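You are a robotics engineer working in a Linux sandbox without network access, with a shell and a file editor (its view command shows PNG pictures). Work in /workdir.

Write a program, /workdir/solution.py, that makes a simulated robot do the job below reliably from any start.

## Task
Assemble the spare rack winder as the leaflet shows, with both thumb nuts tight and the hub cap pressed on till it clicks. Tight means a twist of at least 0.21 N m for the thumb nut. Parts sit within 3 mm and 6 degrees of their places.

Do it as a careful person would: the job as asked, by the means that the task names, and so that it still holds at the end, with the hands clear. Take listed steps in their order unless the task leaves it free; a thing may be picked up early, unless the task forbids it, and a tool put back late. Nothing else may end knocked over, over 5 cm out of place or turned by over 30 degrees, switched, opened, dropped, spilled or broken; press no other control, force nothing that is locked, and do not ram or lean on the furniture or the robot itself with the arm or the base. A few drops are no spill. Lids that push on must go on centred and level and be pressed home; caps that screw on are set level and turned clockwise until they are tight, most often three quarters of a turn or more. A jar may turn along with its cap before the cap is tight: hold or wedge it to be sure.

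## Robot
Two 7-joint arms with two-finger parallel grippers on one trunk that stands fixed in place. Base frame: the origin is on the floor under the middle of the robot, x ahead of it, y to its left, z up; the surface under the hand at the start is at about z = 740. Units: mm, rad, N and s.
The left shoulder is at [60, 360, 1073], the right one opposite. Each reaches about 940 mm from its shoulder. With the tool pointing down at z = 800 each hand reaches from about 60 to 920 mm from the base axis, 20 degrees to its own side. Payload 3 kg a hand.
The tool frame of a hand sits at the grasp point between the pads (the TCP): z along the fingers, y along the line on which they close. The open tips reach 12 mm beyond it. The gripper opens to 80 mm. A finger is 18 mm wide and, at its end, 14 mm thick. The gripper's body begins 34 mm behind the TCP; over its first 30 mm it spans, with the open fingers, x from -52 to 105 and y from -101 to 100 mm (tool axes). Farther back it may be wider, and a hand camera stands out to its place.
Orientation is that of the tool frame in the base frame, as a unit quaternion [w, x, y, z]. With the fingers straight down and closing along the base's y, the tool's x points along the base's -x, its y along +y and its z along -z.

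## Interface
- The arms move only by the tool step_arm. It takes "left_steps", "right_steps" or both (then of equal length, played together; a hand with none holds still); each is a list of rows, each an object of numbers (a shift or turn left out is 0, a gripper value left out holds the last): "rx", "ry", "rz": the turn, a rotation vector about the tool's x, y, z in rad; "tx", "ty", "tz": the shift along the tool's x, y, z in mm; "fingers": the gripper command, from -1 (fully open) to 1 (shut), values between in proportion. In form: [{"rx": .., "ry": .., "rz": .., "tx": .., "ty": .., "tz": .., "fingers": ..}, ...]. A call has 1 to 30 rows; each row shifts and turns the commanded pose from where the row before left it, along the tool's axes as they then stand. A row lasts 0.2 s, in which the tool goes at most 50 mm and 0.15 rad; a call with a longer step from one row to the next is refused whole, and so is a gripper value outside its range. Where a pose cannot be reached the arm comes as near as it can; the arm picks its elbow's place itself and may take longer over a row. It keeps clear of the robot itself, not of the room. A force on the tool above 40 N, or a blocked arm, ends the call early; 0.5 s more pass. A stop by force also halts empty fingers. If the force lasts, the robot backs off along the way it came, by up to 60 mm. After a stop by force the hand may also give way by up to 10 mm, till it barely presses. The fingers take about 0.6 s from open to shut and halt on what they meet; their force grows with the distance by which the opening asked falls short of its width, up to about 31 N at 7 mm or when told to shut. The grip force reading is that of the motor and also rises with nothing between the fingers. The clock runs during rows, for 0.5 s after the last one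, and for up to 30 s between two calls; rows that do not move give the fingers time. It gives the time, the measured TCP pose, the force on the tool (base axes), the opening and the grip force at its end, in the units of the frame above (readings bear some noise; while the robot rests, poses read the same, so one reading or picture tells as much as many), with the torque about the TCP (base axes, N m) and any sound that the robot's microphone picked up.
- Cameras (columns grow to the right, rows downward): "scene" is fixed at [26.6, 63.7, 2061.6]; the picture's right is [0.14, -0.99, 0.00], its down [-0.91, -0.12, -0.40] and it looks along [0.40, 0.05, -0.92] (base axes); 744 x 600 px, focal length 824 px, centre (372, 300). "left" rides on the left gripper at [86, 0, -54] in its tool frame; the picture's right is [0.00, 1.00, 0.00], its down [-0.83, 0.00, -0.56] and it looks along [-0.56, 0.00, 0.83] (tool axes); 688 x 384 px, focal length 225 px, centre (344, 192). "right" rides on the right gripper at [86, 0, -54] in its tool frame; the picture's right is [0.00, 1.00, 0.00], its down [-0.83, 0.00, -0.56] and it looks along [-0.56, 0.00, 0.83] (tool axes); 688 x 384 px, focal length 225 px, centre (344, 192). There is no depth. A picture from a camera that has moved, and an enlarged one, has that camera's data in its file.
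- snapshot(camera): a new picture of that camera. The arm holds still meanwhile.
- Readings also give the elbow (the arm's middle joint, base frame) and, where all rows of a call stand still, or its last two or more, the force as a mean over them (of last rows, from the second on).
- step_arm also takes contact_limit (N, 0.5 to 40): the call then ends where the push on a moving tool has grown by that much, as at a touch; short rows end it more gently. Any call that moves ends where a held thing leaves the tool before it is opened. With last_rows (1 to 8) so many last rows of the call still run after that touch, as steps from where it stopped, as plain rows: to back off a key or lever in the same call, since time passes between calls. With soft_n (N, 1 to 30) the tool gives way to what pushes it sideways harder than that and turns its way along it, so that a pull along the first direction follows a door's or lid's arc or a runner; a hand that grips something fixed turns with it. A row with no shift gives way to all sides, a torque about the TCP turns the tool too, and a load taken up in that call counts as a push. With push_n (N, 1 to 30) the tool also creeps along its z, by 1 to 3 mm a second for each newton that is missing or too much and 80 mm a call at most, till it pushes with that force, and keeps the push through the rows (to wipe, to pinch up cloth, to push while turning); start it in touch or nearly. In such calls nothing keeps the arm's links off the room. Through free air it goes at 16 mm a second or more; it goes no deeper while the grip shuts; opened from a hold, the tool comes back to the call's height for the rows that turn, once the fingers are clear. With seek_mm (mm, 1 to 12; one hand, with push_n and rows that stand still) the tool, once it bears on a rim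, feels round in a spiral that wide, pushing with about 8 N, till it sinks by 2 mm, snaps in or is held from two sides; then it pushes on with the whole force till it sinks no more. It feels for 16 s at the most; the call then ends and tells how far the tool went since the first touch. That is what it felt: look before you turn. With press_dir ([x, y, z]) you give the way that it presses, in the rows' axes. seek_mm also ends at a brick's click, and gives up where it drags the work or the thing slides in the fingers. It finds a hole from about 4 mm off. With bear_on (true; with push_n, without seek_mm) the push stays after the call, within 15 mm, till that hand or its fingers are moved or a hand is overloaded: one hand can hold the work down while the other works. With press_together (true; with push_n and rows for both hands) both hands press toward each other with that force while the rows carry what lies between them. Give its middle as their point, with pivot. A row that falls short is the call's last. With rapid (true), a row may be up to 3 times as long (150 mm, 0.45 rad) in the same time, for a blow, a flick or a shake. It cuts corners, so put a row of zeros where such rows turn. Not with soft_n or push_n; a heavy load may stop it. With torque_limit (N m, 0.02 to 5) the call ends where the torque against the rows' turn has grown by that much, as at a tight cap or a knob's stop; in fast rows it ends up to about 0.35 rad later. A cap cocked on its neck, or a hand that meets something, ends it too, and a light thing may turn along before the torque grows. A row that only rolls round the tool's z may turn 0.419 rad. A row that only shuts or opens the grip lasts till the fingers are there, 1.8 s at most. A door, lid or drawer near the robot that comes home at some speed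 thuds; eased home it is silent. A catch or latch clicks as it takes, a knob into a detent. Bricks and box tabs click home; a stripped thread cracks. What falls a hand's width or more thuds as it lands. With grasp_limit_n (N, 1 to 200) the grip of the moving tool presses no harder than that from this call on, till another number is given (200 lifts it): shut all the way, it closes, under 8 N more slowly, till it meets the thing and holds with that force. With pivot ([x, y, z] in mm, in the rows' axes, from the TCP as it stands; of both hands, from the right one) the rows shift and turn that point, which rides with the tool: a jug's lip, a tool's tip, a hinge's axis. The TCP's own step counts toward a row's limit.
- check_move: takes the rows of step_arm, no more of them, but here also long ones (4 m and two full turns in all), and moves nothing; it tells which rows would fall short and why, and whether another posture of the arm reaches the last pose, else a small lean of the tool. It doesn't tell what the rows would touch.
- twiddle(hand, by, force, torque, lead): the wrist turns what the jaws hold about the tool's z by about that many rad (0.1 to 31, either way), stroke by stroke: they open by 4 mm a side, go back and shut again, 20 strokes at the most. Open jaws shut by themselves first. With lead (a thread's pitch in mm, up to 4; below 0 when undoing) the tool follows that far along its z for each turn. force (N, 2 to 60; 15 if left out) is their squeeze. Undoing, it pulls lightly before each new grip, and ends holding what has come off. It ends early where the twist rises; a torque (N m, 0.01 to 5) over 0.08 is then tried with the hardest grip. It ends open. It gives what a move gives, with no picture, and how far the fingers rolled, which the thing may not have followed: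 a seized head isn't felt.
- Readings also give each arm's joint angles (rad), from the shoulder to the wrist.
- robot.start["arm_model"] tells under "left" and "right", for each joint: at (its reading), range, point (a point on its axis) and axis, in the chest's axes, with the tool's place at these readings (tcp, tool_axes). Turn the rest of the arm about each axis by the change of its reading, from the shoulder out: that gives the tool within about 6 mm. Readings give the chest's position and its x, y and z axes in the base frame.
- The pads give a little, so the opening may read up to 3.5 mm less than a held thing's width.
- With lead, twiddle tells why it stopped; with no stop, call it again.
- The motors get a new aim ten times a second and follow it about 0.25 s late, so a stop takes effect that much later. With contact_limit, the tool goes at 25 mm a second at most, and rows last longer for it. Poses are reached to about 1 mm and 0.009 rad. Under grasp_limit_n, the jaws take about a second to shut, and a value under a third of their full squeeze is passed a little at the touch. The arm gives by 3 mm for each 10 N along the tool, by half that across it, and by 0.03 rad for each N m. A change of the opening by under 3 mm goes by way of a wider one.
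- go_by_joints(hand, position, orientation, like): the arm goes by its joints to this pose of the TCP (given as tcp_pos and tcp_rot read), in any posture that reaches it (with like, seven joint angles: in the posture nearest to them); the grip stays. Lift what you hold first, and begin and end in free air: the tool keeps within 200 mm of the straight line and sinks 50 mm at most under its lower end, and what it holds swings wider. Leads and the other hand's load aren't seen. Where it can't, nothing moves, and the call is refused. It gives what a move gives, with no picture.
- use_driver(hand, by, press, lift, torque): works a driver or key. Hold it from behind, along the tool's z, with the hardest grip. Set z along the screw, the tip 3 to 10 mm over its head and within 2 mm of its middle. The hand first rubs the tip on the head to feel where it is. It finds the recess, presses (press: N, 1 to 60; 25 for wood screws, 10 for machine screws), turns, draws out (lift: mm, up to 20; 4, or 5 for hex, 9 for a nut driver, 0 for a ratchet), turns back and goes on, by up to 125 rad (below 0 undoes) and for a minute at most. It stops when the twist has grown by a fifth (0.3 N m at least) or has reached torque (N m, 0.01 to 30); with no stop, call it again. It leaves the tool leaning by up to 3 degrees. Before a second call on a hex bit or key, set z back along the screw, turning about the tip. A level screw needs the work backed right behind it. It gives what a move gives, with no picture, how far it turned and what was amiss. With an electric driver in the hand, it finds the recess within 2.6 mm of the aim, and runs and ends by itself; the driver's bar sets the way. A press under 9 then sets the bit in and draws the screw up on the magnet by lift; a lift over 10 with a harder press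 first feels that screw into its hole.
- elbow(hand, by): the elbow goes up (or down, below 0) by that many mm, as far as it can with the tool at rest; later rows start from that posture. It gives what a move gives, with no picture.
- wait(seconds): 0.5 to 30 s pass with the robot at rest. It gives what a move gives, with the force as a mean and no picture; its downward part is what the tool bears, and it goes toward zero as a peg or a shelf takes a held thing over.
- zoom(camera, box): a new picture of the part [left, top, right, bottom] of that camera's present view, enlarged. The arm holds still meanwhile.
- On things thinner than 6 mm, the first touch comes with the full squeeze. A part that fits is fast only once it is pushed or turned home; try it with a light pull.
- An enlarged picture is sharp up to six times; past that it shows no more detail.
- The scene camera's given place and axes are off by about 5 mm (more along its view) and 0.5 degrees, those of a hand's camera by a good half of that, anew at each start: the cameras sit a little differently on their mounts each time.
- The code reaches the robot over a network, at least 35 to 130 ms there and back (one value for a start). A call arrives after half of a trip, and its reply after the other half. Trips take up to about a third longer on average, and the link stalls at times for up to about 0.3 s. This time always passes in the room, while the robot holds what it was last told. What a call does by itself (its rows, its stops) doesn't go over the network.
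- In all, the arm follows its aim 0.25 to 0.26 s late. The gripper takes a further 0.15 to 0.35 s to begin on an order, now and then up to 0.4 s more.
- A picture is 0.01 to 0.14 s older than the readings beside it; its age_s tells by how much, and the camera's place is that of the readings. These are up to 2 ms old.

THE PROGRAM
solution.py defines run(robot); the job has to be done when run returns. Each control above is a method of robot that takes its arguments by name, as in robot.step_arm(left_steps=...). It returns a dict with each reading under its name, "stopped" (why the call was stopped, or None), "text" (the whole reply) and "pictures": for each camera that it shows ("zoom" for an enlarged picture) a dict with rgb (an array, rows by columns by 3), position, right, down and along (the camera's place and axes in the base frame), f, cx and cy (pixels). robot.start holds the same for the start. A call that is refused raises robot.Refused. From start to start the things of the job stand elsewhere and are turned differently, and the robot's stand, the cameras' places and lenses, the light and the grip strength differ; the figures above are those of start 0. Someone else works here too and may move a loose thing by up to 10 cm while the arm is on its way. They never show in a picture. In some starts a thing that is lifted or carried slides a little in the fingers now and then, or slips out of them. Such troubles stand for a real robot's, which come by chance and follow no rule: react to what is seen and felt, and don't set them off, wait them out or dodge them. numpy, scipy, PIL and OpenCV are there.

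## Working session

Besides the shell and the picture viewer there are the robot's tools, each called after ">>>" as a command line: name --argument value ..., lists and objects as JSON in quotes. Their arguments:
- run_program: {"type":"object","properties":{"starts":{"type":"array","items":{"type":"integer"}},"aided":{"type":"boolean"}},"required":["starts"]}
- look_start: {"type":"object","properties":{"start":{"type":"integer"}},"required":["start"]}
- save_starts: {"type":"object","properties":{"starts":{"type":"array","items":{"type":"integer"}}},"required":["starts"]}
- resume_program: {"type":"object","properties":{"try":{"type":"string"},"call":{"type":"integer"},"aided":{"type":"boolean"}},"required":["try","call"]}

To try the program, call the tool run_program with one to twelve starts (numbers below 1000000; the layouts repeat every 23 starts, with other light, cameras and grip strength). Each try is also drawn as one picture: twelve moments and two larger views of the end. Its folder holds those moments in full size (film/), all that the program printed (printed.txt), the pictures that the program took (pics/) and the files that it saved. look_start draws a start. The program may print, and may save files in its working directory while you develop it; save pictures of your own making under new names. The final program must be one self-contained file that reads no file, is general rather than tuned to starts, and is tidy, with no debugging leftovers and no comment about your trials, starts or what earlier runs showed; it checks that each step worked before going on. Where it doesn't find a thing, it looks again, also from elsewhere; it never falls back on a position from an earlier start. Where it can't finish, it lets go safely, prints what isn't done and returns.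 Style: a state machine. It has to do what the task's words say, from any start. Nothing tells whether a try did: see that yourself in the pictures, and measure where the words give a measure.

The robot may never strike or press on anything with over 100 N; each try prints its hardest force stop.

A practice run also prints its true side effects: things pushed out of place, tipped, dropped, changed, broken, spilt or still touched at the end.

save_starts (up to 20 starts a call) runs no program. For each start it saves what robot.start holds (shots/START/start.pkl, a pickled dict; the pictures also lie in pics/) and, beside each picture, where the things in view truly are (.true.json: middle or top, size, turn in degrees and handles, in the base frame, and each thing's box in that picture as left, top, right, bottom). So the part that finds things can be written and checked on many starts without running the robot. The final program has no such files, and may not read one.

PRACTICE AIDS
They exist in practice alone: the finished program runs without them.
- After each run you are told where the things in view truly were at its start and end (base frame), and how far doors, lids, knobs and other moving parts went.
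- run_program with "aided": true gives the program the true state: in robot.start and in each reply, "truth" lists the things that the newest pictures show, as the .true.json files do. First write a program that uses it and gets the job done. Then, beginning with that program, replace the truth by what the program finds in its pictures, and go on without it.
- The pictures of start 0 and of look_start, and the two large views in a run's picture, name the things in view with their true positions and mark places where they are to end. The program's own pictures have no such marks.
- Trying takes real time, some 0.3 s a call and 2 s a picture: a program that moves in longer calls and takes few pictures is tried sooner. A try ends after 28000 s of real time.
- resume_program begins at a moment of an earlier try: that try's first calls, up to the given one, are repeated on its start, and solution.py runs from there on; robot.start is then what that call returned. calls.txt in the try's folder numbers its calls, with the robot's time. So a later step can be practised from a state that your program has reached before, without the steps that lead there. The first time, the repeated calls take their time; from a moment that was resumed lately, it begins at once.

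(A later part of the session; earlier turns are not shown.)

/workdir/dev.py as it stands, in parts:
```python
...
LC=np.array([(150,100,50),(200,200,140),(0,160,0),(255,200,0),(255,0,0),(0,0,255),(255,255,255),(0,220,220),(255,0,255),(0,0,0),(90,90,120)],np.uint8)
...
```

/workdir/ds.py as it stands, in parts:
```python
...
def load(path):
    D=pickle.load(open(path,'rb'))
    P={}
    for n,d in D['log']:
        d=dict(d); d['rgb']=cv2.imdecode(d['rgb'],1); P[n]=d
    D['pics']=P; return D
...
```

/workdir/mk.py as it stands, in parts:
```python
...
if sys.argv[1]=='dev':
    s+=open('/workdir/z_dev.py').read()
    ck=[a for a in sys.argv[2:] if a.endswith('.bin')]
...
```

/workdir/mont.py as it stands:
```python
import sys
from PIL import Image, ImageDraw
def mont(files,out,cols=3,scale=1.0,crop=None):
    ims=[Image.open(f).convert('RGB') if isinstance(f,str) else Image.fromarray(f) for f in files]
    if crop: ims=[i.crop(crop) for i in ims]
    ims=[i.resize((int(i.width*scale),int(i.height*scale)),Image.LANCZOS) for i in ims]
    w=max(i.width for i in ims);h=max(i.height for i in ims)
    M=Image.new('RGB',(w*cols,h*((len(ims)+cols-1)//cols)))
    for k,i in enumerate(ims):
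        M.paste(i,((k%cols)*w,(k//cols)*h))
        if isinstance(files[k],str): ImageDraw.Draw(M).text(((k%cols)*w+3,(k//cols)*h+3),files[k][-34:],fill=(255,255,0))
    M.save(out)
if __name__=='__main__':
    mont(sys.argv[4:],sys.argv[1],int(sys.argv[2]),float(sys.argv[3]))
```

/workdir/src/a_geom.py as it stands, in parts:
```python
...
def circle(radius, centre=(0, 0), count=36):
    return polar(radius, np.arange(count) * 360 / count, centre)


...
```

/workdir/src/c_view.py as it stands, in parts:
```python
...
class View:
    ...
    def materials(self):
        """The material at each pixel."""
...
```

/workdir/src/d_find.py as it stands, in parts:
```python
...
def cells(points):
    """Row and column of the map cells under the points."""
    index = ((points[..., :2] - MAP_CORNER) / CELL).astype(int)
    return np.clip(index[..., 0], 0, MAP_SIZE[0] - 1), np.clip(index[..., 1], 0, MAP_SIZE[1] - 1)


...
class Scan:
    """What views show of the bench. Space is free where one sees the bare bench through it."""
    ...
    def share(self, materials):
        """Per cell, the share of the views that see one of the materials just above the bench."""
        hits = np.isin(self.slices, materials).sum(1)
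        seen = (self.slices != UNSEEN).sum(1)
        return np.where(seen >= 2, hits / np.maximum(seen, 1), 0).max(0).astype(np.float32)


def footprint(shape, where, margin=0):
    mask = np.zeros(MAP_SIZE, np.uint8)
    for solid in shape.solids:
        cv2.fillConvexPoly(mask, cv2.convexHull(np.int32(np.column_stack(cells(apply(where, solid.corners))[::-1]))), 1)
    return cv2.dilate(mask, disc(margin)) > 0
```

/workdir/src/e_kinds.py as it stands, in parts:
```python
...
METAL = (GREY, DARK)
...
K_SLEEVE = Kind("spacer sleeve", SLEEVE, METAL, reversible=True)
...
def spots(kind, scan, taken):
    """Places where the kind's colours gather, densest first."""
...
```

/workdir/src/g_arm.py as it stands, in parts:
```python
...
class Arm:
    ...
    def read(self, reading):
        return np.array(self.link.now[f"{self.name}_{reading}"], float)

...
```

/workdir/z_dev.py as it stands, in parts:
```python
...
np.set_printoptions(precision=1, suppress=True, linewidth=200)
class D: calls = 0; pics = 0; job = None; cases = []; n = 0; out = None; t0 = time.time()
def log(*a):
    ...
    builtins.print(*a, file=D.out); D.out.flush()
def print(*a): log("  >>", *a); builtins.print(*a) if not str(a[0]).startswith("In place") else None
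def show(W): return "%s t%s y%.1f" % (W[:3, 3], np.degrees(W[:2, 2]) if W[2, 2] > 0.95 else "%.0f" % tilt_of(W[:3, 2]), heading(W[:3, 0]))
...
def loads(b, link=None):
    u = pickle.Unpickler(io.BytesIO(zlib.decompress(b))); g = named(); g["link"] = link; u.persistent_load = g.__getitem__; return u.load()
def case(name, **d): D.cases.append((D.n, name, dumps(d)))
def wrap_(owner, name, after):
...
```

>>> run_program --starts '[0,1,3,5]'

```text
start 0: the program ran to its end; ended at 917 s after 416 calls; force stops 0; side effects: none; picture: runs/017_start0/film.png
truly, at the start (base frame, mm): wire drum middle [583.0, 420.0, 756.0], turned -90.0 degrees; wire drum middle [462.0, 91.0, 747.0], turned -70.0 degrees; large gear middle [438.0, 378.0, 749.0], turned 172.0 degrees; ratchet wheel middle [485.0, 225.0, 753.0], turned -115.0 degrees; small gear middle [667.0, 339.0, 759.0], turned 50.0 degrees; pawl middle [710.0, 68.0, 750.0], turned -88.0 degrees; spacer sleeve middle [500.0, -20.0, 764.0], turned 40.0 degrees; spacer sleeve middle [489.0, -82.0, 764.0], turned -28.0 degrees; cover plate middle [713.0, -190.0, 761.0], turned -90.0 degrees; crank handle middle [590.0, -113.0, 758.0], turned -101.0 degrees; thumb nut middle [773.0, 84.0, 747.0], turned 169.0 degrees; thumb nut middle [440.0, -170.0, 747.0], turned -66.0 degrees; hub cap middle [707.0, -63.0, 757.0], turned 68.0 degrees; beige parts board middle [643.0, -190.0, 755.0], turned -90.0 degrees; green parts board middle [643.0, 330.0, 744.0], turned -90.0 degrees; winder wall plate middle [618.0, 70.0, 792.0], turned -90.0 degrees
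truly, at the end (base frame, mm): wire drum middle [618.0, 90.0, 755.0], turned -76.0 degrees; wire drum middle [618.0, 90.0, 769.0], turned -84.0 degrees; large gear middle [618.0, 90.0, 785.0], turned 148.0 degrees; ratchet wheel middle [618.0, 45.0, 761.0], turned -133.0 degrees; small gear middle [618.0, 45.0, 784.0], turned 29.0 degrees; pawl middle [591.0, 30.0, 758.0], turned -108.0 degrees; spacer sleeve middle [500.0, -20.0, 764.0], turned 40.0 degrees; spacer sleeve middle [489.0, -82.0, 764.0], turned -28.0 degrees; cover plate middle [713.0, -190.0, 761.0], turned -90.0 degrees; crank handle middle [590.0, -113.0, 758.0], turned -101.0 degrees; thumb nut middle [773.0, 84.0, 747.0], turned 169.0 degrees; thumb nut middle [440.0, -170.0, 747.0], turned -66.0 degrees; hub cap middle [707.0, -63.0, 757.0], turned 68.0 degrees; red t-shirt middle [690.0, 574.0, 776.0]; yellow t-shirt middle [706.0, -434.0, 776.0]; white wash tub middle [698.0, 578.0, 762.0], turned 90.0 degrees
Not done: spacer sleeve on the left stud.
Not done: spacer sleeve on the right stud.
Not done: cover plate on the sleeves.
Not done: thumb nut on the left stud.
Not done: thumb nut on the right stud.
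Not done: crank handle on the shaft.
Not done: hub cap on the shaft.
end: states 82 calls 416 real 1562 cpu 472

start 1: the program ran to its end; ended at 398 s after 151 calls; force stops 0; side effects: none; picture: runs/017_start1/film.png
truly, at the start (base frame, mm): wire drum middle [426.0, 211.0, 747.0], turned 41.0 degrees; wire drum middle [743.0, 90.0, 747.0], turned -104.0 degrees; large gear middle [865.0, 330.0, 749.0], turned -20.0 degrees; ratchet wheel middle [494.0, 33.0, 753.0], turned 166.0 degrees; small gear middle [577.0, 207.0, 759.0], turned -5.0 degrees; pawl middle [391.0, 385.0, 750.0], turned 36.0 degrees; spacer sleeve middle [380.0, -226.0, 764.0], turned -119.0 degrees; spacer sleeve middle [835.0, -303.0, 764.0], turned -142.0 degrees; cover plate middle [713.0, -240.0, 761.0], turned -90.0 degrees; crank handle middle [756.0, -120.0, 755.0], turned 148.0 degrees; thumb nut middle [444.0, -241.0, 747.0], turned -98.0 degrees; thumb nut middle [516.0, 89.0, 747.0], turned 17.0 degrees; hub cap middle [579.0, -344.0, 757.0], turned 46.0 degrees; beige parts board middle [643.0, -240.0, 755.0], turned -90.0 degrees; green parts board middle [632.0, 274.0, 744.0], turned -91.0 degrees; winder wall plate middle [618.0, 20.0, 792.0], turned -90.0 degrees
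truly, at the end (base frame, mm): wire drum middle [426.0, 211.0, 747.0], turned 41.0 degrees; wire drum middle [743.0, 90.0, 747.0], turned -104.0 degrees; large gear middle [865.0, 330.0, 749.0], turned -20.0 degrees; ratchet wheel middle [494.0, 33.0, 753.0], turned 166.0 degrees; small gear middle [577.0, 207.0, 759.0], turned -5.0 degrees; pawl middle [391.0, 385.0, 750.0], turned 36.0 degrees; spacer sleeve middle [380.0, -226.0, 764.0], turned -119.0 degrees; spacer sleeve middle [835.0, -303.0, 764.0], turned -142.0 degrees; cover plate middle [713.0, -240.0, 761.0], turned -90.0 degrees; crank handle middle [756.0, -120.0, 755.0], turned 148.0 degrees; thumb nut middle [444.0, -241.0, 747.0], turned -98.0 degrees; thumb nut middle [516.0, 89.0, 747.0], turned 17.0 degrees; hub cap middle [579.0, -344.0, 757.0], turned 46.0 degrees; red t-shirt middle [690.0, 524.0, 776.0]; yellow t-shirt middle [706.0, -484.0, 776.0]; white wash tub middle [698.0, 528.0, 762.0], turned 90.0 degrees
Not done: ratchet wheel on the shaft.
Not done: pawl on the pin.
Not done: wire drum on the axle.
Not done: wire drum on the axle.
Not done: large gear on the axle.
Not done: small gear on the shaft.
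Not done: spacer sleeve on the left stud.
Not done: spacer sleeve on the right stud.
Not done: cover plate on the sleeves.
Not done: thumb nut on the left stud.
Not done: thumb nut on the right stud.
Not done: crank handle on the shaft.
Not done: hub cap on the shaft.
end: states 14 calls 151 real 864 cpu 283

start 3: the program ran to its end; ended at 404 s after 151 calls; force stops 0; side effects: none; picture: runs/017_start3/film.png
truly, at the start (base frame, mm): wire drum middle [686.0, 320.0, 756.0], turned -143.0 degrees; wire drum middle [557.0, 305.0, 756.0], turned 87.0 degrees; large gear middle [687.0, 431.0, 758.0], turned -159.0 degrees; ratchet wheel middle [519.0, 478.0, 753.0], turned 88.0 degrees; small gear middle [489.0, 351.0, 750.0], turned 50.0 degrees; pawl middle [755.0, 353.0, 759.0], turned -36.0 degrees; spacer sleeve middle [662.0, -125.0, 773.0], turned -124.0 degrees; spacer sleeve middle [732.0, 47.0, 764.0], turned 17.0 degrees; cover plate middle [713.0, -140.0, 761.0], turned -90.0 degrees; crank handle middle [537.0, 105.0, 753.0], turned -119.0 degrees; thumb nut middle [721.0, 137.0, 747.0], turned -61.0 degrees; thumb nut middle [535.0, -18.0, 756.0], turned 58.0 degrees; hub cap middle [425.0, -177.0, 748.0], turned -103.0 degrees; green parts board middle [650.0, 373.0, 744.0], turned -89.0 degrees; beige parts board middle [643.0, -140.0, 755.0], turned -90.0 degrees; winder wall plate middle [618.0, 120.0, 792.0], turned -90.0 degrees
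truly, at the end (base frame, mm): wire drum middle [686.0, 320.0, 756.0], turned -143.0 degrees; wire drum middle [557.0, 305.0, 756.0], turned 87.0 degrees; large gear middle [687.0, 431.0, 758.0], turned -159.0 degrees; ratchet wheel middle [519.0, 478.0, 753.0], turned 88.0 degrees; small gear middle [489.0, 351.0, 750.0], turned 50.0 degrees; pawl middle [755.0, 353.0, 759.0], turned -36.0 degrees; spacer sleeve middle [662.0, -125.0, 773.0], turned -124.0 degrees; spacer sleeve middle [732.0, 47.0, 764.0], turned 17.0 degrees; cover plate middle [713.0, -140.0, 761.0], turned -90.0 degrees; crank handle middle [537.0, 105.0, 753.0], turned -119.0 degrees; thumb nut middle [721.0, 137.0, 747.0], turned -61.0 degrees; thumb nut middle [535.0, -18.0, 756.0], turned 58.0 degrees; hub cap middle [425.0, -177.0, 748.0], turned -103.0 degrees; red t-shirt middle [690.0, 624.0, 776.0]; green parts board middle [650.0, 373.0, 744.0], turned -89.0 degrees; yellow t-shirt middle [706.0, -384.0, 776.0]
Not done: ratchet wheel on the shaft.
Not done: pawl on the pin.
Not done: wire drum on the axle.
Not done: wire drum on the axle.
Not done: large gear on the axle.
Not done: small gear on the shaft.
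Not done: spacer sleeve on the left stud.
Not done: spacer sleeve on the right stud.
Not done: cover plate on the sleeves.
Not done: thumb nut on the left stud.
Not done: thumb nut on the right stud.
Not done: crank handle on the shaft.
Not done: hub cap on the shaft.
end: states 14 calls 151 real 895 cpu 337

start 5: the program ran to its end; ended at 398 s after 151 calls; force stops 0; side effects: none; picture: runs/017_start5/film.png
truly, at the start (base frame, mm): wire drum middle [463.0, 236.0, 747.0], turned -39.0 degrees; wire drum middle [478.0, 355.0, 747.0], turned -41.0 degrees; large gear middle [774.0, 383.0, 755.0], turned 149.0 degrees; ratchet wheel middle [466.0, 483.0, 753.0], turned 137.0 degrees; small gear middle [632.0, 260.0, 759.0], turned 58.0 degrees; pawl middle [746.0, 213.0, 759.0], turned 77.0 degrees; spacer sleeve middle [523.0, -291.0, 764.0], turned 134.0 degrees; spacer sleeve middle [648.0, -129.0, 773.0], turned 36.0 degrees; cover plate middle [713.0, -190.0, 761.0], turned -90.0 degrees; crank handle middle [541.0, 90.0, 750.0], turned 113.0 degrees; thumb nut middle [650.0, -221.0, 756.0], turned -171.0 degrees; thumb nut middle [508.0, -12.0, 747.0], turned 165.0 degrees; hub cap middle [466.0, -129.0, 748.0], turned 73.0 degrees; green parts board middle [643.0, 330.0, 744.0], turned -90.0 degrees; beige parts board middle [643.0, -190.0, 755.0], turned -90.0 degrees; red t-shirt middle [690.0, 574.0, 776.0]
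truly, at the end (base frame, mm): wire drum middle [463.0, 236.0, 747.0], turned -39.0 degrees; wire drum middle [478.0, 355.0, 747.0], turned -41.0 degrees; large gear middle [774.0, 383.0, 755.0], turned 149.0 degrees; ratchet wheel middle [466.0, 483.0, 753.0], turned 137.0 degrees; small gear middle [632.0, 260.0, 759.0], turned 58.0 degrees; pawl middle [746.0, 213.0, 759.0], turned 77.0 degrees; spacer sleeve middle [523.0, -291.0, 764.0], turned 134.0 degrees; spacer sleeve middle [648.0, -129.0, 773.0], turned 36.0 degrees; cover plate middle [713.0, -190.0, 761.0], turned -90.0 degrees; crank handle middle [541.0, 90.0, 750.0], turned 113.0 degrees; thumb nut middle [650.0, -221.0, 756.0], turned -171.0 degrees; thumb nut middle [508.0, -12.0, 747.0], turned 165.0 degrees; hub cap middle [466.0, -129.0, 748.0], turned 73.0 degrees; red t-shirt middle [690.0, 574.0, 776.0]; yellow t-shirt middle [706.0, -434.0, 776.0]; white wash tub middle [698.0, 578.0, 762.0], turned 90.0 degrees
Not done: ratchet wheel on the shaft.
Not done: pawl on the pin.
Not done: wire drum on the axle.
Not done: wire drum on the axle.
Not done: large gear on the axle.
Not done: small gear on the shaft.
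Not done: spacer sleeve on the left stud.
Not done: spacer sleeve on the right stud.
Not done: cover plate on the sleeves.
Not done: thumb nut on the left stud.
Not done: thumb nut on the right stud.
Not done: crank handle on the shaft.
Not done: hub cap on the shaft.
end: states 14 calls 151 real 861 cpu 292
```

```bash
cd /workdir; cat runs/017_start0/log.txt | cut -c1-330; head -40 runs/017_start1/log.txt | cut -c1-250
```

```text
1 FIND_PLATE [ratchet wheel on the shaft] call 0 t=0 real 0
2 CALIBRATE [ratchet wheel on the shaft] call 10 t=16 real 32
    calib [618.1  70.3 740. ] t[0. 0.] y-90.0 ['0.73', '0.72', '0.74', '0.74', '0.78', '0.80', '0.72', '0.79', '0.77', '0.79'] [array([ 88.8,  -2.8, -52.8]), array([ 86.5,  -1.6, -49.3])]
    calib [618.1  70.3 740. ] t[0. 0.] y90.0 ['0.58', '0.54', '0.60', '0.54', '0.54', '0.53', '0.50', '0.56', '0.53', '0.54'] [array([ 88.6,  -2.8, -53. ]), array([ 86.2,  -1.7, -49.5])]
3 SURVEY [ratchet wheel on the shaft] call 24 t=55 real 95
    found 41s plate [ 713 -190] t1 1.14, gear [439 378] t2 0.93, drum [583 420] t1 1.20, drum [462  91] t0 1.31, pawl [710  68] t6 1.11, cap [708 -63] t1 1.18, nut [773  85] t2 1.24, nut [ 440 -170] t1 1.30, gear [667 339] t1 1.03, handle [ 591 -113] t93 0.98 MISSING ['spacer sleeve', 'ratchet wheel', 'spacer sleeve']
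4 CHOOSE [ratchet wheel on the shaft] call 49 t=96 real 263
5 SURVEY [ratchet wheel on the shaft] call 49 t=96 real 263
    found 33s plate [ 713 -189] t1 1.13, gear [438 379] t0 0.96, drum [583 420] t1 1.18, drum [462  91] t0 1.30, pawl [711  68] t5 1.02, cap [708 -63] t1 1.18, nut [773  85] t1 1.23, nut [ 440 -169] t1 1.24, gear [667 339] t1 1.04, handle [ 592 -108] t93 0.71 MISSING ['spacer sleeve', 'ratchet wheel', 'spacer sleeve']
6 CHOOSE [ratchet wheel on the shaft] call 74 t=162 real 375
7 SURVEY [ratchet wheel on the shaft] call 74 t=162 real 375
    found 70s plate [ 715 -190] t2 1.14, gear [437 378] t1 0.95, pawl [711  67] t5 1.15, cap [707 -62] t1 1.17, nut [773  85] t1 1.23, nut [ 440 -169] t1 1.31, gear [667 339] t0 1.04 MISSING ['wire drum', 'wire drum', 'spacer sleeve', 'crank handle', 'ratchet wheel', 'spacer sleeve']
8 CHOOSE [ratchet wheel on the shaft] call 99 t=230 real 528
9 SURVEY [ratchet wheel on the shaft] call 99 t=230 real 528
    found 21s plate [ 713 -190] t1 1.14, gear [438 379] t1 0.97, drum [583 420] t2 1.16, drum [462  91] t1 1.31, pawl [710  68] t4 1.07, cap [707 -63] t1 1.18, nut [773  85] t2 1.25, nut [ 440 -169] t2 1.27, gear [666 340] t1 1.00, wheel [485 226] t2 1.02, handle [ 591 -114] t98 0.86 MISSING ['spacer sleeve', 'spacer sleeve']
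10 CHOOSE [ratchet wheel on the shaft] call 124 t=296 real 618
11 INSPECT [ratchet wheel on the shaft] call 124 t=296 real 618
    examine p128 ratchet wheel [484.7 225.2 740.4] t[-0.1  0.6] y2.1 off 0.6 L1.02 4.4s
12 PLAN [ratchet wheel on the shaft] call 128 t=324 real 648
    grasp left c0 lean0 op32 h0 [485. 225. 764.] tilt0 tw-12 st370
13 GRASP [ratchet wheel on the shaft] call 129 t=324 real 665
    loose p131 [-0.2  0.7] L0.89
    settle 0 [0.2 0.  0. ] 0.2
14 CARRY [ratchet wheel on the shaft] call 134 t=341 real 674
    held p135 d [-0.9  0.   0.7] r [-0.2 -0.4 -1. ] L0.98 op15.3 1.2s
    placing c12 [618.  46. 820.] tilt1 tw-19 st555 part [618.1  45.3 795.6] t[-0.  0.] y-15.0
15 ALIGN [ratchet wheel on the shaft] call 137 t=346 real 683
    held p138 d [ 0.2  0.  -0.1] r [-0.2  0.1 -0.2] L0.94 op15.3 1.2s
    plate p139 moved [ 0.  -0.2] yaw -89.92 m0.79
    settle 1 [-0.2  0.4 -0.2] 0.1
16 INSERT [ratchet wheel on the shaft] call 142 t=351 real 695
    at [25.  -0.6 55.4] t[-0.1  0. ] y75.2 F [ 0.7  0.5 -0.7]
17 RELEASE [ratchet wheel on the shaft] call 143 t=354 real 700
18 CHECK [ratchet wheel on the shaft] call 145 t=358 real 703
    plate p148 moved [-0.1  0.1] yaw -89.93 m0.74
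    mounted p147 [25.   0.   8.4] t[-0.  0.] y14.5 L0.47 0.6s
    mounted p150 [25.   0.   8.4] t[0. 0.] y14.6 L0.48 0.9s
    mounted p152 [25.   0.   8.4] t[0. 0.] y14.7 L0.50 1.4s
19 ADVANCE [ratchet wheel on the shaft] call 152 t=370 real 721
  >> In place: ratchet wheel on the shaft.
20 CHOOSE [pawl on the pin] call 152 t=370 real 721
21 INSPECT [pawl on the pin] call 152 t=370 real 721
    examine p156 pawl [710.9  57.3 741.2] t[-0.7  0.1] y91.4 off 0.4 L1.30 3.6s
22 PLAN [pawl on the pin] call 156 t=378 real 733
    grasp left c36 lean18 op30 h0 [709.  56. 765.] tilt18 tw-78 st603
23 GRASP [pawl on the pin] call 157 t=378 real 738
    loose p159 [0.5 0.1] L1.33
    settle 1 [ 0.1 -0.1 -0.4] 0.3
24 CARRY [pawl on the pin] call 163 t=393 real 751
    held p164 d [-0.6  0.1  0.7] r [-0.3  0.1 -0.8] L1.19 op12.6 0.7s
    placing c5 [587.  20. 780.] tilt18 tw-92 st504 part [588.1  20.1 755.3] t[-0. -0.] y70.1
25 ALIGN [pawl on the pin] call 166 t=398 real 760
    held p167 d [-0.1 -0.1  0. ] r [ 0.1 -0.3  0.4] L1.17 op12.6 0.6s
    plate p168 moved [0.2 0.2] yaw -89.95 m0.76
    settle 1 [ 0.1  0.  -0.1] 0.1
26 INSERT [pawl on the pin] call 171 t=403 real 771
    at [ 49.7 -30.4  14.4] t[0.3 0.2] y159.9 F [1.6 0.6 0. ]
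27 RELEASE [pawl on the pin] call 172 t=404 real 774
28 CHECK [pawl on the pin] call 174 t=407 real 776
    plate p177 moved [ 0.2 -0.1] yaw -89.95 m0.78
    mounted p176 [ 50.  -30.    8.7] t[-0. -0.] y159.1 L1.23 1.1s
29 ADVANCE [pawl on the pin] call 177 t=410 real 784
  >> In place: pawl on the pin.
30 CHOOSE [wire drum on the axle] call 177 t=410 real 784
31 INSPECT [wire drum on the axle] call 177 t=410 real 784
    examine p181 wire drum [582.9 420.2 749.3] t[0.  0.5] y0.4 off 0.3 L1.08 3.4s
32 PLAN [wire drum on the axle] call 181 t=420 real 801
    grasp left c4 lean6 op70 h0 [583. 421. 763.] tilt6 tw91 st463
33 GRASP [wire drum on the axle] call 182 t=420 real 807
    loose p184 [-0.2 -0.6] L1.09
    settle 2 [-0.1 -0.3  0.3] 0.5
34 CARRY [wire drum on the axle] call 189 t=438 real 820
    held p190 d [-0.2 -0.1  0.3] r [ 0.  -0.5 -0.4] L0.96 op52.9 0.8s
    placing c20 [618.  90. 796.] tilt6 tw137 st536 part [618.3  90.2 782.5] t[-0.  0.] y15.1
35 ALIGN [wire drum on the axle] call 192 t=443 real 830
    held p193 d [-0.3  0.1  0.2] r [-0.1 -0.1 -0.3] L1.07 op52.9 0.8s
    plate p194 moved [-0.4 -0.6] yaw -90.00 m0.77
    settle 2 [0.1 0.2 0.2] 0.0
36 INSERT [wire drum on the axle] call 198 t=450 real 843
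    at [-20.4  -0.4  41.7] t[-0.5  0.1] y105.3 F [ 0.   0.2 -1. ]
37 RELEASE [wire drum on the axle] call 199 t=452 real 846
38 CHECK [wire drum on the axle] call 201 t=454 real 849
    plate p204 moved [0.1 0.4] yaw -90.06 m0.77
    mounted p203 [-20.1  -0.    8.1] t[-0.1 -0.1] y0.1 L0.66 0.4s
39 ADVANCE [wire drum on the axle] call 204 t=458 real 855
  >> In place: wire drum on the axle.
40 CHOOSE [wire drum on the axle] call 204 t=458 real 855
41 INSPECT [wire drum on the axle] call 204 t=458 real 855
    examine p208 wire drum [461.4  91.1 740.7] t[-0.  -0.2] y0.1 off 0.8 L1.22 3.2s
42 PLAN [wire drum on the axle] call 208 t=463 real 865
    grasp right c9 lean6 op70 h0 [461.  92. 755.] tilt6 tw10 st538
43 GRASP [wire drum on the axle] call 210 t=472 real 876
    loose p212 [ 0.6 -1.1] L0.97
    settle 3 [-0.6  0.4 -0.4] 0.3
44 CARRY [wire drum on the axle] call 218 t=486 real 889
    held p219 d [-1.1 -0.3  0.9] r [-0.  -0.5  0.7] L1.11 op53.0 0.9s
    placing c6 [618.  90. 796.] tilt6 tw6 st646 part [618.   90.1 781.6] t[-0.  0.] y-15.1
45 ALIGN [wire drum on the axle] call 221 t=490 real 896
    held p222 d [-0.  0. -0.] r [-0.1 -0.1  0.1] L0.90 op53.3 0.8s
    plate p223 moved [-0.1  0.2] yaw -89.85 m0.77
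    settle 2 [ 0.5  0.6 -0. ] 0.0
46 INSERT [wire drum on the axle] call 227 t=496 real 908
    at [-19.5   0.3  42.8] t[0.1 0. ] y74.8 F [0.9 4.5 0.4]
47 RELEASE [wire drum on the axle] call 228 t=498 real 912
48 CHECK [wire drum on the axle] call 230 t=501 real 916
    plate p233 moved [-0.3 -0.1] yaw -90.00 m0.77
    mounted p232 [-20.    0.   22.1] t[ 0.1 -0. ] y0.7 L0.61 0.4s
49 ADVANCE [wire drum on the axle] call 233 t=503 real 920
  >> In place: wire drum on the axle.
50 CHOOSE [large gear on the axle] call 233 t=503 real 920
51 INSPECT [large gear on the axle] call 233 t=503 real 921
    examine p238 large gear [437.8 378.5 740.3] t[-2.2 -0.8] y6.5 off 0.9 L0.74 4.2s
52 PLAN [large gear on the axle] call 238 t=514 real 936
    grasp left c4 lean0 op40 h0 [437. 378. 762.] tilt0 tw-4 st305
53 GRASP [large gear on the axle] call 239 t=514 real 943
    loose p241 [-0.8  0.8] L0.68
    settle 1 [-0.3 -0.2 -0.2] 0.2
54 CARRY [large gear on the axle] call 245 t=531 real 954
    held p246 d [-0.9 -0.   0.4] r [-0.1  0.2 -2.3] L0.74 op23.6 1.3s
    placing c5 [617.  91. 818.] tilt0 tw1 st533 part [617.6  90.1 795.3] t[-0. -0.] y-15.0
55 ALIGN [large gear on the axle] call 248 t=536 real 964
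    held p249 d [ 0.7 -0.1 -0.4] r [-0.1  0.3  0. ] L0.70 op23.6 1.2s
    plate p250 moved [ 0.3 -0.1] yaw -89.93 m0.75
    settle 2 [ 0.2 -0.4 -0.3] 0.0
56 INSERT [large gear on the axle] call 254 t=544 real 980
    at [-20.4  -0.7  55.3] t[0.2 0.1] y75.1 F [-0.2 -0.1 -3. ]
57 RELEASE [large gear on the axle] call 255 t=546 real 983
58 CHECK [large gear on the axle] call 257 t=548 real 986
    plate p260 moved [-0.3  0.4] yaw -89.94 m0.77
    mounted p259 [-20.   -0.   36.1] t[ 0. -0.] y4.6 L0.69 0.6s
59 ADVANCE [large gear on the axle] call 260 t=550 real 991
  >> In place: large gear on the axle.
60 CHOOSE [small gear on the shaft] call 260 t=550 real 991
61 INSPECT [small gear on the shaft] call 260 t=550 real 991
    examine p264 small gear [666.6 339.3 749.2] t[-0.2 -0.1] y6.8 off 0.3 L1.06 3.7s
    examine p264 thumb nut [661.6 347.3 760.7] t101 y92.7 off 1.7 L0.54 2.3s
62 PLAN [small gear on the shaft] call 264 t=556 real 1004
    grasp left c0 lean0 op40 h0 [667. 339. 767.] tilt0 tw87 st527
63 GRASP [small gear on the shaft] call 265 t=556 real 1011
    loose p267 [-0.2 -0.4] L0.71
    settle 2 [ 0.   0.3 -0.1] 0.4
64 CARRY [small gear on the shaft] call 272 t=574 real 1022
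    held p273 d [-0.3 -0.   0.5] r [-0.1  0.2 -0.4] L1.08 op21.5 0.9s
    placing c7 [617.  45. 820.] tilt0 tw92 st552 part [617.6  45.4 801.9] t[-0.  0.] y-14.9
65 ALIGN [small gear on the shaft] call 275 t=578 real 1030
    held p276 d [-0.3 -0.   0.1] r [ 0.1 -0.1  0.1] L1.12 op21.5 0.9s
    plate p277 moved [0.2 0.2] yaw -90.00 m0.79
    settle 0 [-0.6  0.1  0.7] 0.0
66 INSERT [small gear on the shaft] call 279 t=582 real 1039
    at [25.9  0.5 61.3] t[-0.3 -0. ] y75.4 F [-0.7  1.7 -0.7]
67 RELEASE [small gear on the shaft] call 280 t=585 real 1046
68 CHECK [small gear on the shaft] call 282 t=588 real 1050
    plate p285 moved [ 0.1 -0.2] yaw -90.00 m0.79
    mounted p284 [25.  -0.  34.4] t[-0. -0.] y-2.0 L0.56 0.6s
    mounted p287 [25.   0.  34.3] t[-0.1  0. ] y-2.1 L0.53 1.1s
    mounted p289 [25.   0.1 34.2] t[-0.   0.1] y23.4 L0.54 1.5s
69 ADVANCE [small gear on the shaft] call 289 t=598 real 1066
  >> In place: small gear on the shaft.
70 CHOOSE [spacer sleeve on the left stud] call 289 t=598 real 1066
71 SURVEY [spacer sleeve on the left stud] call 289 t=598 real 1066
    found 20s plate [ 713 -190] t2 1.14, cap [707 -62] t2 1.18, nut [773  85] t2 1.24, nut [ 440 -170] t2 1.29, handle [ 591 -113] t91 0.96 MISSING ['spacer sleeve', 'spacer sleeve']
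72 CHOOSE [spacer sleeve on the left stud] call 314 t=638 real 1133
73 SURVEY [spacer sleeve on the left stud] call 314 t=638 real 1133
    found 20s plate [ 713 -190] t1 1.12, cap [707 -62] t2 1.16, nut [774  85] t2 1.23, nut [ 440 -169] t1 1.26, handle [ 590 -113] t91 0.93 MISSING ['spacer sleeve', 'spacer sleeve']
74 CHOOSE [spacer sleeve on the left stud] call 339 t=696 real 1206
75 SURVEY [spacer sleeve on the left stud] call 339 t=696 real 1206
    found 59s plate [ 712 -189] t1 1.13, cap [707 -63] t1 1.17, nut [773  85] t2 1.23, nut [ 440 -169] t1 1.31 MISSING ['spacer sleeve', 'crank handle', 'spacer sleeve']
76 CHOOSE [spacer sleeve on the left stud] call 364 t=753 real 1323
77 SURVEY [spacer sleeve on the left stud] call 364 t=753 real 1323
    found 25s plate [ 713 -190] t1 1.14, cap [707 -63] t0 1.17, nut [773  85] t1 1.24, nut [ 440 -170] t1 1.27, handle [ 591 -113] t95 0.95 MISSING ['spacer sleeve', 'spacer sleeve']
78 CHOOSE [spacer sleeve on the left stud] call 389 t=819 real 1410
79 SURVEY [spacer sleeve on the left stud] call 389 t=819 real 1410
    found 63s plate [ 714 -190] t1 1.15, cap [707 -62] t1 1.15, nut [773  85] t2 1.22, nut [ 440 -169] t1 1.30 MISSING ['spacer sleeve', 'crank handle', 'spacer sleeve']
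80 CHOOSE [spacer sleeve on the left stud] call 414 t=881 real 1541
81 LET_GO [spacer sleeve on the left stud] call 414 t=881 real 1541
82 FINISH [spacer sleeve on the left stud] call 415 t=913 real 1558
  >> Not done: spacer sleeve on the left stud.
  >> Not done: spacer sleeve on the right stud.
  >> Not done: cover plate on the sleeves.
  >> Not done: thumb nut on the left stud.
  >> Not done: thumb nut on the right stud.
  >> Not done: crank handle on the shaft.
  >> Not done: hub cap on the shaft.
1 FIND_PLATE [ratchet wheel on the shaft] call 0 t=0 real 0
2 CALIBRATE [ratchet wheel on the shaft] call 10 t=15 real 32
    calib [618.  20. 740.] t[0. 0.] y-90.0 ['0.75', '0.75', '0.75', '0.74', '0.81', '0.81', '0.73', '0.81', '0.78', '0.81'] [array([ 85.9,  -0.3, -54.4]), array([ 86.7,  -4.2, -55.2])]
    calib [618.   20.1 740. ] t[0. 0.] y90.0 ['0.58', '0.53', '0.59', '0.56', '0.57', '0.59', '0.49', '0.56', '0.53', '0.54'] [array([ 85.6,  -0.2, -54.6]), array([ 86.6,  -4.4, -55.2])]
3 SURVEY [ratchet wheel on the shaft] call 24 t=54 real 94
    found 66s plate [ 713 -240] t1 1.13, gear [866 330] t2 1.13, pawl [391 386] t1 1.16, cap [ 579 -344] t3 1.23, nut [516  89] t2 1.26, nut [ 445 -240] t4 1.17, gear [578 207] t2 0.98 MISSING ['wire drum', 'wire drum', 'spacer sleeve', 'crank handle
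4 CHOOSE [ratchet wheel on the shaft] call 49 t=96 real 296
5 SURVEY [ratchet wheel on the shaft] call 49 t=96 real 296
    found 40s plate [ 713 -240] t1 1.14, gear [866 330] t2 1.17, drum [743  90] t1 1.27, drum [427 211] t0 1.32, pawl [391 386] t2 1.13, cap [ 579 -344] t5 1.23, nut [517  89] t1 1.27, nut [ 445 -240] t3 1.20, gear [577 207] t1 0.95, handle [ 757 -12
6 CHOOSE [ratchet wheel on the shaft] call 74 t=162 real 421
7 SURVEY [ratchet wheel on the shaft] call 74 t=162 real 421
    found 41s plate [ 713 -240] t1 1.16, gear [866 330] t3 1.09, pawl [390 386] t1 1.16, cap [ 579 -344] t3 1.29, nut [ 445 -240] t2 1.30, nut [516  89] t3 1.29, gear [577 207] t4 0.91, handle [ 757 -120] t98 0.88 MISSING ['wire drum', 'wire drum', '
8 CHOOSE [ratchet wheel on the shaft] call 99 t=229 real 560
9 SURVEY [ratchet wheel on the shaft] call 99 t=229 real 560
    found 54s plate [ 713 -240] t1 1.13, gear [866 330] t2 1.17, drum [743  90] t1 1.28, drum [426 211] t1 1.32, pawl [390 386] t1 1.15, cap [ 579 -344] t4 1.18, nut [517  89] t2 1.26, nut [ 444 -240] t4 1.20, gear [577 207] t3 1.03, handle [ 760 -12
10 CHOOSE [ratchet wheel on the shaft] call 124 t=296 real 696
11 SURVEY [ratchet wheel on the shaft] call 124 t=296 real 696
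    found 52s plate [ 713 -240] t0 1.11, gear [866 330] t3 1.10, pawl [391 386] t2 1.14, cap [ 579 -344] t1 1.18, nut [516  89] t2 1.29, nut [ 445 -241] t2 1.23, gear [577 207] t2 0.97, handle [ 757 -120] t97 0.84 MISSING ['wire drum', 'wire drum', '
12 CHOOSE [ratchet wheel on the shaft] call 149 t=362 real 841
13 LET_GO [ratchet wheel on the shaft] call 149 t=362 real 841
14 FINISH [ratchet wheel on the shaft] call 150 t=394 real 860
  >> Not done: ratchet wheel on the shaft.
  >> Not done: pawl on the pin.
  >> Not done: wire drum on the axle.
  >> Not done: wire drum on the axle.
  >> Not done: large gear on the axle.
  >> Not done: small gear on the shaft.
  >> Not done: spacer sleeve on the left stud.
  >> Not done: spacer sleeve on the right stud.
  >> Not done: cover plate on the sleeves.
  >> Not done: thumb nut on the left stud.
  >> Not done: thumb nut on the right stud.
  >> Not done: crank handle on the shaft.
  >> Not done: hub cap on the shaft.
```

```bash
cd /workdir && ls runs/017_start1/pics | head -30; cat ds.py; cat c7.py; cat > cs.py <<'E'
"""load the vision cases of a dev run"""
from dev import *
import os,re
_src=open('/workdir/z_dev.py').read()
_keep=dict(print=print)
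exec(_src[:_src.index('def case(')].replace('def print(*a)','def _p(*a)').replace('class D:','class DD:'))
np.set_printoptions(precision=2,suppress=True,linewidth=200)
def fill(v,run):
    f=glob.glob('%s/pics/%03d_*.png'%(run,v.n)); v.file=f[0]; v.rgb=np.array(Image.open(f[0]).convert('RGB')); return v
def cases(run,name=None,ns=None):
    run=run if run.startswith('runs') else 'runs/'+run
    for n,k,b in pickle.load(open(run+'/cases.pkl','rb')):
        if (name is None or k in name) and (ns is None or n in ns):
            d=loads(b); d['n']=n; d['name']=k
            for v in d['views']: fill(v,run)
            yield d
def ck(run,n):
    run=run if run.startswith('runs') else 'runs/'+run
    return loads(open(glob.glob('%s/ck%03d_*.bin'%(run,n))[0],'rb').read())
E
python - <<'E'
from cs import *
for r in ('017_start0','017_start1','017_start3','017_start5'):
    d=next(cases(r,['survey']))
    print(r,[ (v.camera.wood) for v in d['views'][::6]])
    ims=[]
    for v in [d['views'][i] for i in (0,5,6,11)]:
        ims+= [v.rgb, LC[np.minimum(v.materials(),10)]]
    cv2.imwrite('v/m_%s.png'%r,np.vstack([np.hstack(ims[i:i+2]) for i in range(0,8,2)])[...,::-1])
E
```

```text
000_left.json
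000_left.png
000_right.json
000_right.png
000_scene.json
000_scene.png
003_left.json
003_left.png
006_left.json
006_left.png
010_right.json
010_right.png
012_right.json
012_right.png
015_zoom.json
015_zoom.png
017_zoom.json
017_zoom.png
020_zoom.json
020_zoom.png
026_zoom.json
026_zoom.png
028_zoom.json
028_zoom.png
031_zoom.json
031_zoom.png
034_left.json
034_left.png
036_left.json
036_left.png
import pickle,cv2,numpy as np,glob
def load(path):
    D=pickle.load(open(path,'rb'))
    P={}
    for n,d in D['log']:
        d=dict(d); d['rgb']=cv2.imdecode(d['rgb'],1); P[n]=d
    D['pics']=P; return D
def runs(pat='007'): return sorted(glob.glob('/workdir/runs/%s*/data.pkl'%pat))
from dev import *
ALL=[K_COVER,K_LARGE,K_DRUM,K_DRUM,K_CRANK,K_PAWL,K_CAP,K_NUT,K_NUT,K_SMALL,K_RATCHET,K_SLEEVE,K_SLEEVE]
for i in sys.argv[1:]:
    D,C,V=calibrated(ds.runs()[int(i)]); sv=[v for n,v in V.items() if n.startswith('sv')]
    t=time.time(); S=Scan(sv); PX,PY=D['plate']; taken=footprint(PLATE,shift(PX,PY,740)@turn(EZ,-90),4)|S.furniture|out_of_reach()
    F=recognise(ALL,S,taken); out=[]
    for f in F:
        tr=[t_ for t_ in D['truth'] if t_['name']==f.kind.name]
        e=min([(np.linalg.norm(f.centre-t_['centre']),t_['tilt']) for t_ in tr] or [(999,0)]); ti=angle_between(f.where[:3,2],EZ)
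        out.append('%s %.2f%s'%(f.kind.name.replace(' ','')[:7],f.likeness,'(e%.0f t%.0f/%d)'%(e[0],ti,e[1]) if e[0]>3 or abs(ti-e[1])>12 else ''))
    miss=list(ALL); [miss.remove(f.kind) for f in F]
    print(i,'%.0fs'%(time.time()-t),', '.join(out),'MISS',[k.name for k in miss])
    pickle.dump([(f.kind.name,f.where) for f in F],open(ds.runs()[int(i)].replace('data.pkl','found.pkl'),'wb'))Traceback (most recent call last):
  File "<stdin>", line 3, in <module>
  File "/workdir/cs.py", line 15, in cases
    for v in d['views']: fill(v,run)
                         ~~~~^^^^^^^
  File "/workdir/cs.py", line 9, in fill
    f=glob.glob('%s/pics/%03d_*.png'%(run,v.n)); v.file=f[0]; v.rgb=np.array(Image.open(f[0]).convert('RGB')); return v
                                                        ~^^^
IndexError: list index out of range
```

View /workdir/v/m_017_start0.png

```text
The path /workdir/v/m_017_start0.png does not exist. Please provide a valid path.
```

```bash
cd /workdir && head -40 runs/017_start1/calls.txt | tr '\n' ';'; wc -l runs/017_start1/calls.txt runs/017_start0/calls.txt; tail -5 runs/017_start0/calls.txt; cat runs/017_start1/pics/015_zoom.json; ls runs/017_start0/pics | wc -l
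```

```text
1 2.6 s step_arm;2 4.5 s step_arm;3 4.5 s snapshot;4 6.6 s step_arm;5 6.7 s snapshot;6 10.2 s step_arm;7 12.8 s step_arm;8 12.9 s snapshot;9 15.0 s step_arm;10 15.1 s snapshot;11 24.2 s step_arm;12 24.3 s zoom;13 28.2 s step_arm;14 28.3 s zoom;15 32.0 s step_arm;16 32.1 s zoom;17 38.8 s step_arm;18 40.6 s step_arm;19 44.5 s step_arm;20 44.6 s zoom;21 48.4 s step_arm;22 48.5 s zoom;23 54.4 s step_arm;24 54.5 s zoom;25 62.3 s step_arm;26 62.4 s snapshot;27 64.6 s step_arm;28 64.7 s snapshot;29 67.0 s step_arm;30 67.1 s snapshot;31 69.7 s step_arm;32 69.8 s snapshot;33 72.1 s step_arm;34 72.2 s snapshot;35 74.4 s step_arm;36 74.5 s snapshot;37 78.4 s step_arm;38 82.3 s step_arm;39 82.4 s snapshot;40 84.7 s step_arm;  151 runs/017_start1/calls.txt
  416 runs/017_start0/calls.txt
  567 total
412 879.0 s snapshot
413 881.3 s step_arm
414 881.4 s snapshot
415 912.6 s step_arm
416 916.9 s step_arm
{"position": [497.2, 22.5, 961.7], "right": [-0.0068, 1.0, 0.0052], "down": [0.8254, 0.0027, 0.5646], "along": [0.5645, 0.0082, -0.8254], "f": 591.6, "cx": 358.5, "cy": 223.6, "age_s": 0.019}346
```

```bash
cd /workdir && python - <<'E'
s=open('cs.py').read()
s=s.replace('''    f=glob.glob('%s/pics/%03d_*.png'%(run,v.n)); v.file=f[0]; v.rgb=np.array(Image.open(f[0]).convert('RGB')); return v''','''    v.file=picfile(run,v.n); v.rgb=np.array(Image.open(v.file).convert('RGB')); assert tuple(v.size)==v.rgb.shape[1::-1]; return v
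_PM={}
def picfile(run,n):
    run=run if run.startswith('runs') else 'runs/'+run
    if run not in _PM:
        c=[int(l.split()[0]) for l in open(run+'/calls.txt') if l.split()[-1] in('snapshot','zoom')]
        f=sorted(glob.glob(run+'/pics/*.png'),key=lambda f:int(os.path.basename(f).split('_')[0]))
        _PM[run]=dict(zip(c[::-1],f[::-1]))
    return _PM[run][n]''')
open('cs.py','w').write(s)
E
python - <<'E'
from cs import *
for r in ('017_start0','017_start1','017_start3','017_start5'):
    d=next(cases(r,['survey']))
    print(r,[ (v.camera.wood) for v in d['views'][::6]])
    ims=[]
    for v in [d['views'][i] for i in (0,5,6,11)]:
        ims+= [v.rgb, LC[np.minimum(v.materials(),10)]]
    cv2.imwrite('v/m_%s.png'%r,np.vstack([np.hstack(ims[i:i+2]) for i in range(0,8,2)])[...,::-1])
E
```

```text
017_start0 [array([4.89, 0.21, 0.32], dtype=float32), array([4.72, 0.14, 0.26], dtype=float32)]
017_start1 [array([4.87, 0.22, 0.33], dtype=float32), array([4.79, 0.19, 0.32], dtype=float32)]
017_start3 [array([4.81, 0.17, 0.32], dtype=float32), array([4.87, 0.09, 0.24], dtype=float32)]
017_start5 [array([4.74, 0.18, 0.34], dtype=float32), array([4.84, 0.18, 0.33], dtype=float32)]
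```

View /workdir/v/m_017_start0.png

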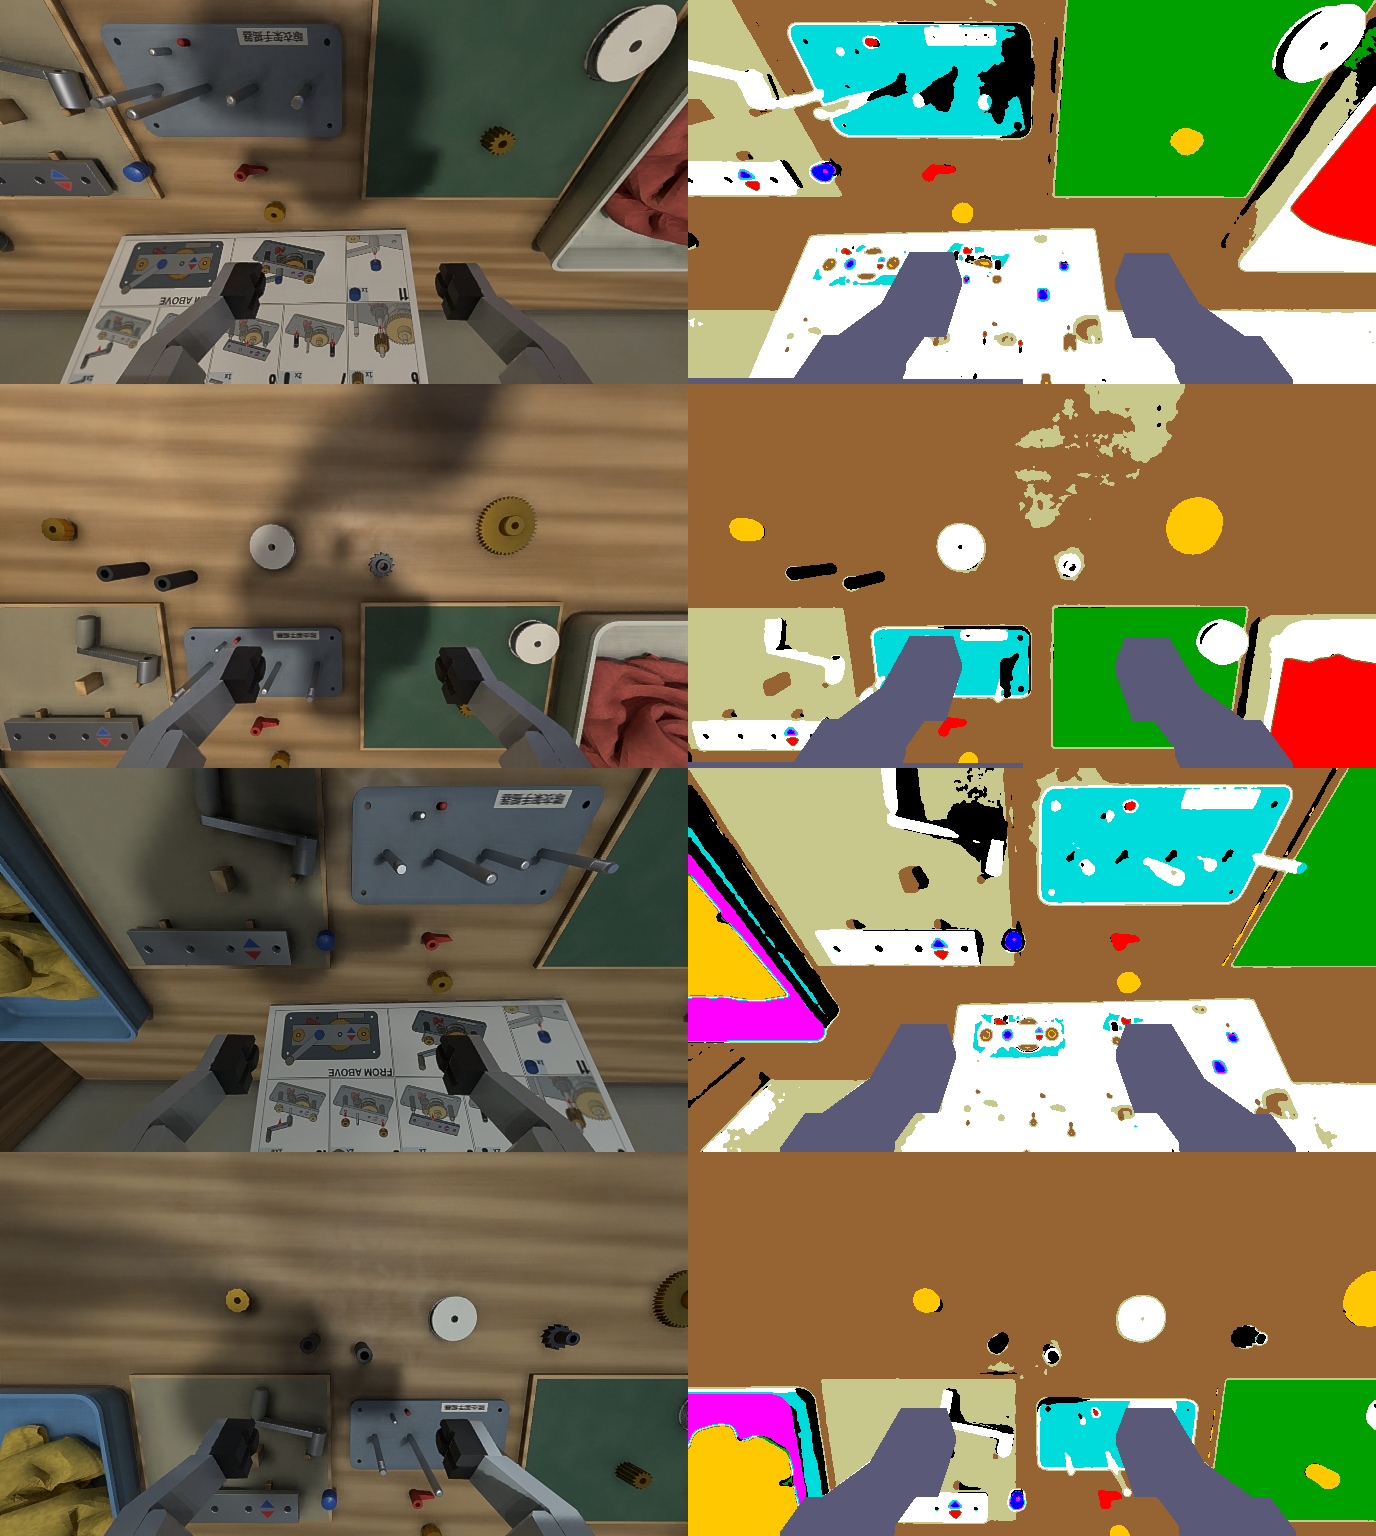

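```bash
cd /workdir && python - <<'E'
from cs import *
ims=[]
for r in ('017_start0','017_start1'):
    d=next(cases(r,['survey'])); S=Scan(d['views']); taken=d['taken']
    for t in d['result']: taken=taken|footprint(*t.body,5)
    sh=S.share(METAL); im=np.uint8(np.dstack([sh*255,sh*255*~taken,sh*255*~taken])); im[...,0]|=np.uint8(taken*90)
    for s in spots(K_SLEEVE,S,taken): rr,cc=cells(s); cv2.circle(im,(int(cc),int(rr)),6,(0,0,255),1)
    ims.append(np.hstack([im[::-1,::-1],cv2.applyColorMap(np.uint8(np.clip((S.heights[::-1,::-1]-740)*2,0,255)),cv2.COLORMAP_TURBO)]))
cv2.imwrite('v/a.png',np.vstack(ims))
E
```

```text
(no output)
```

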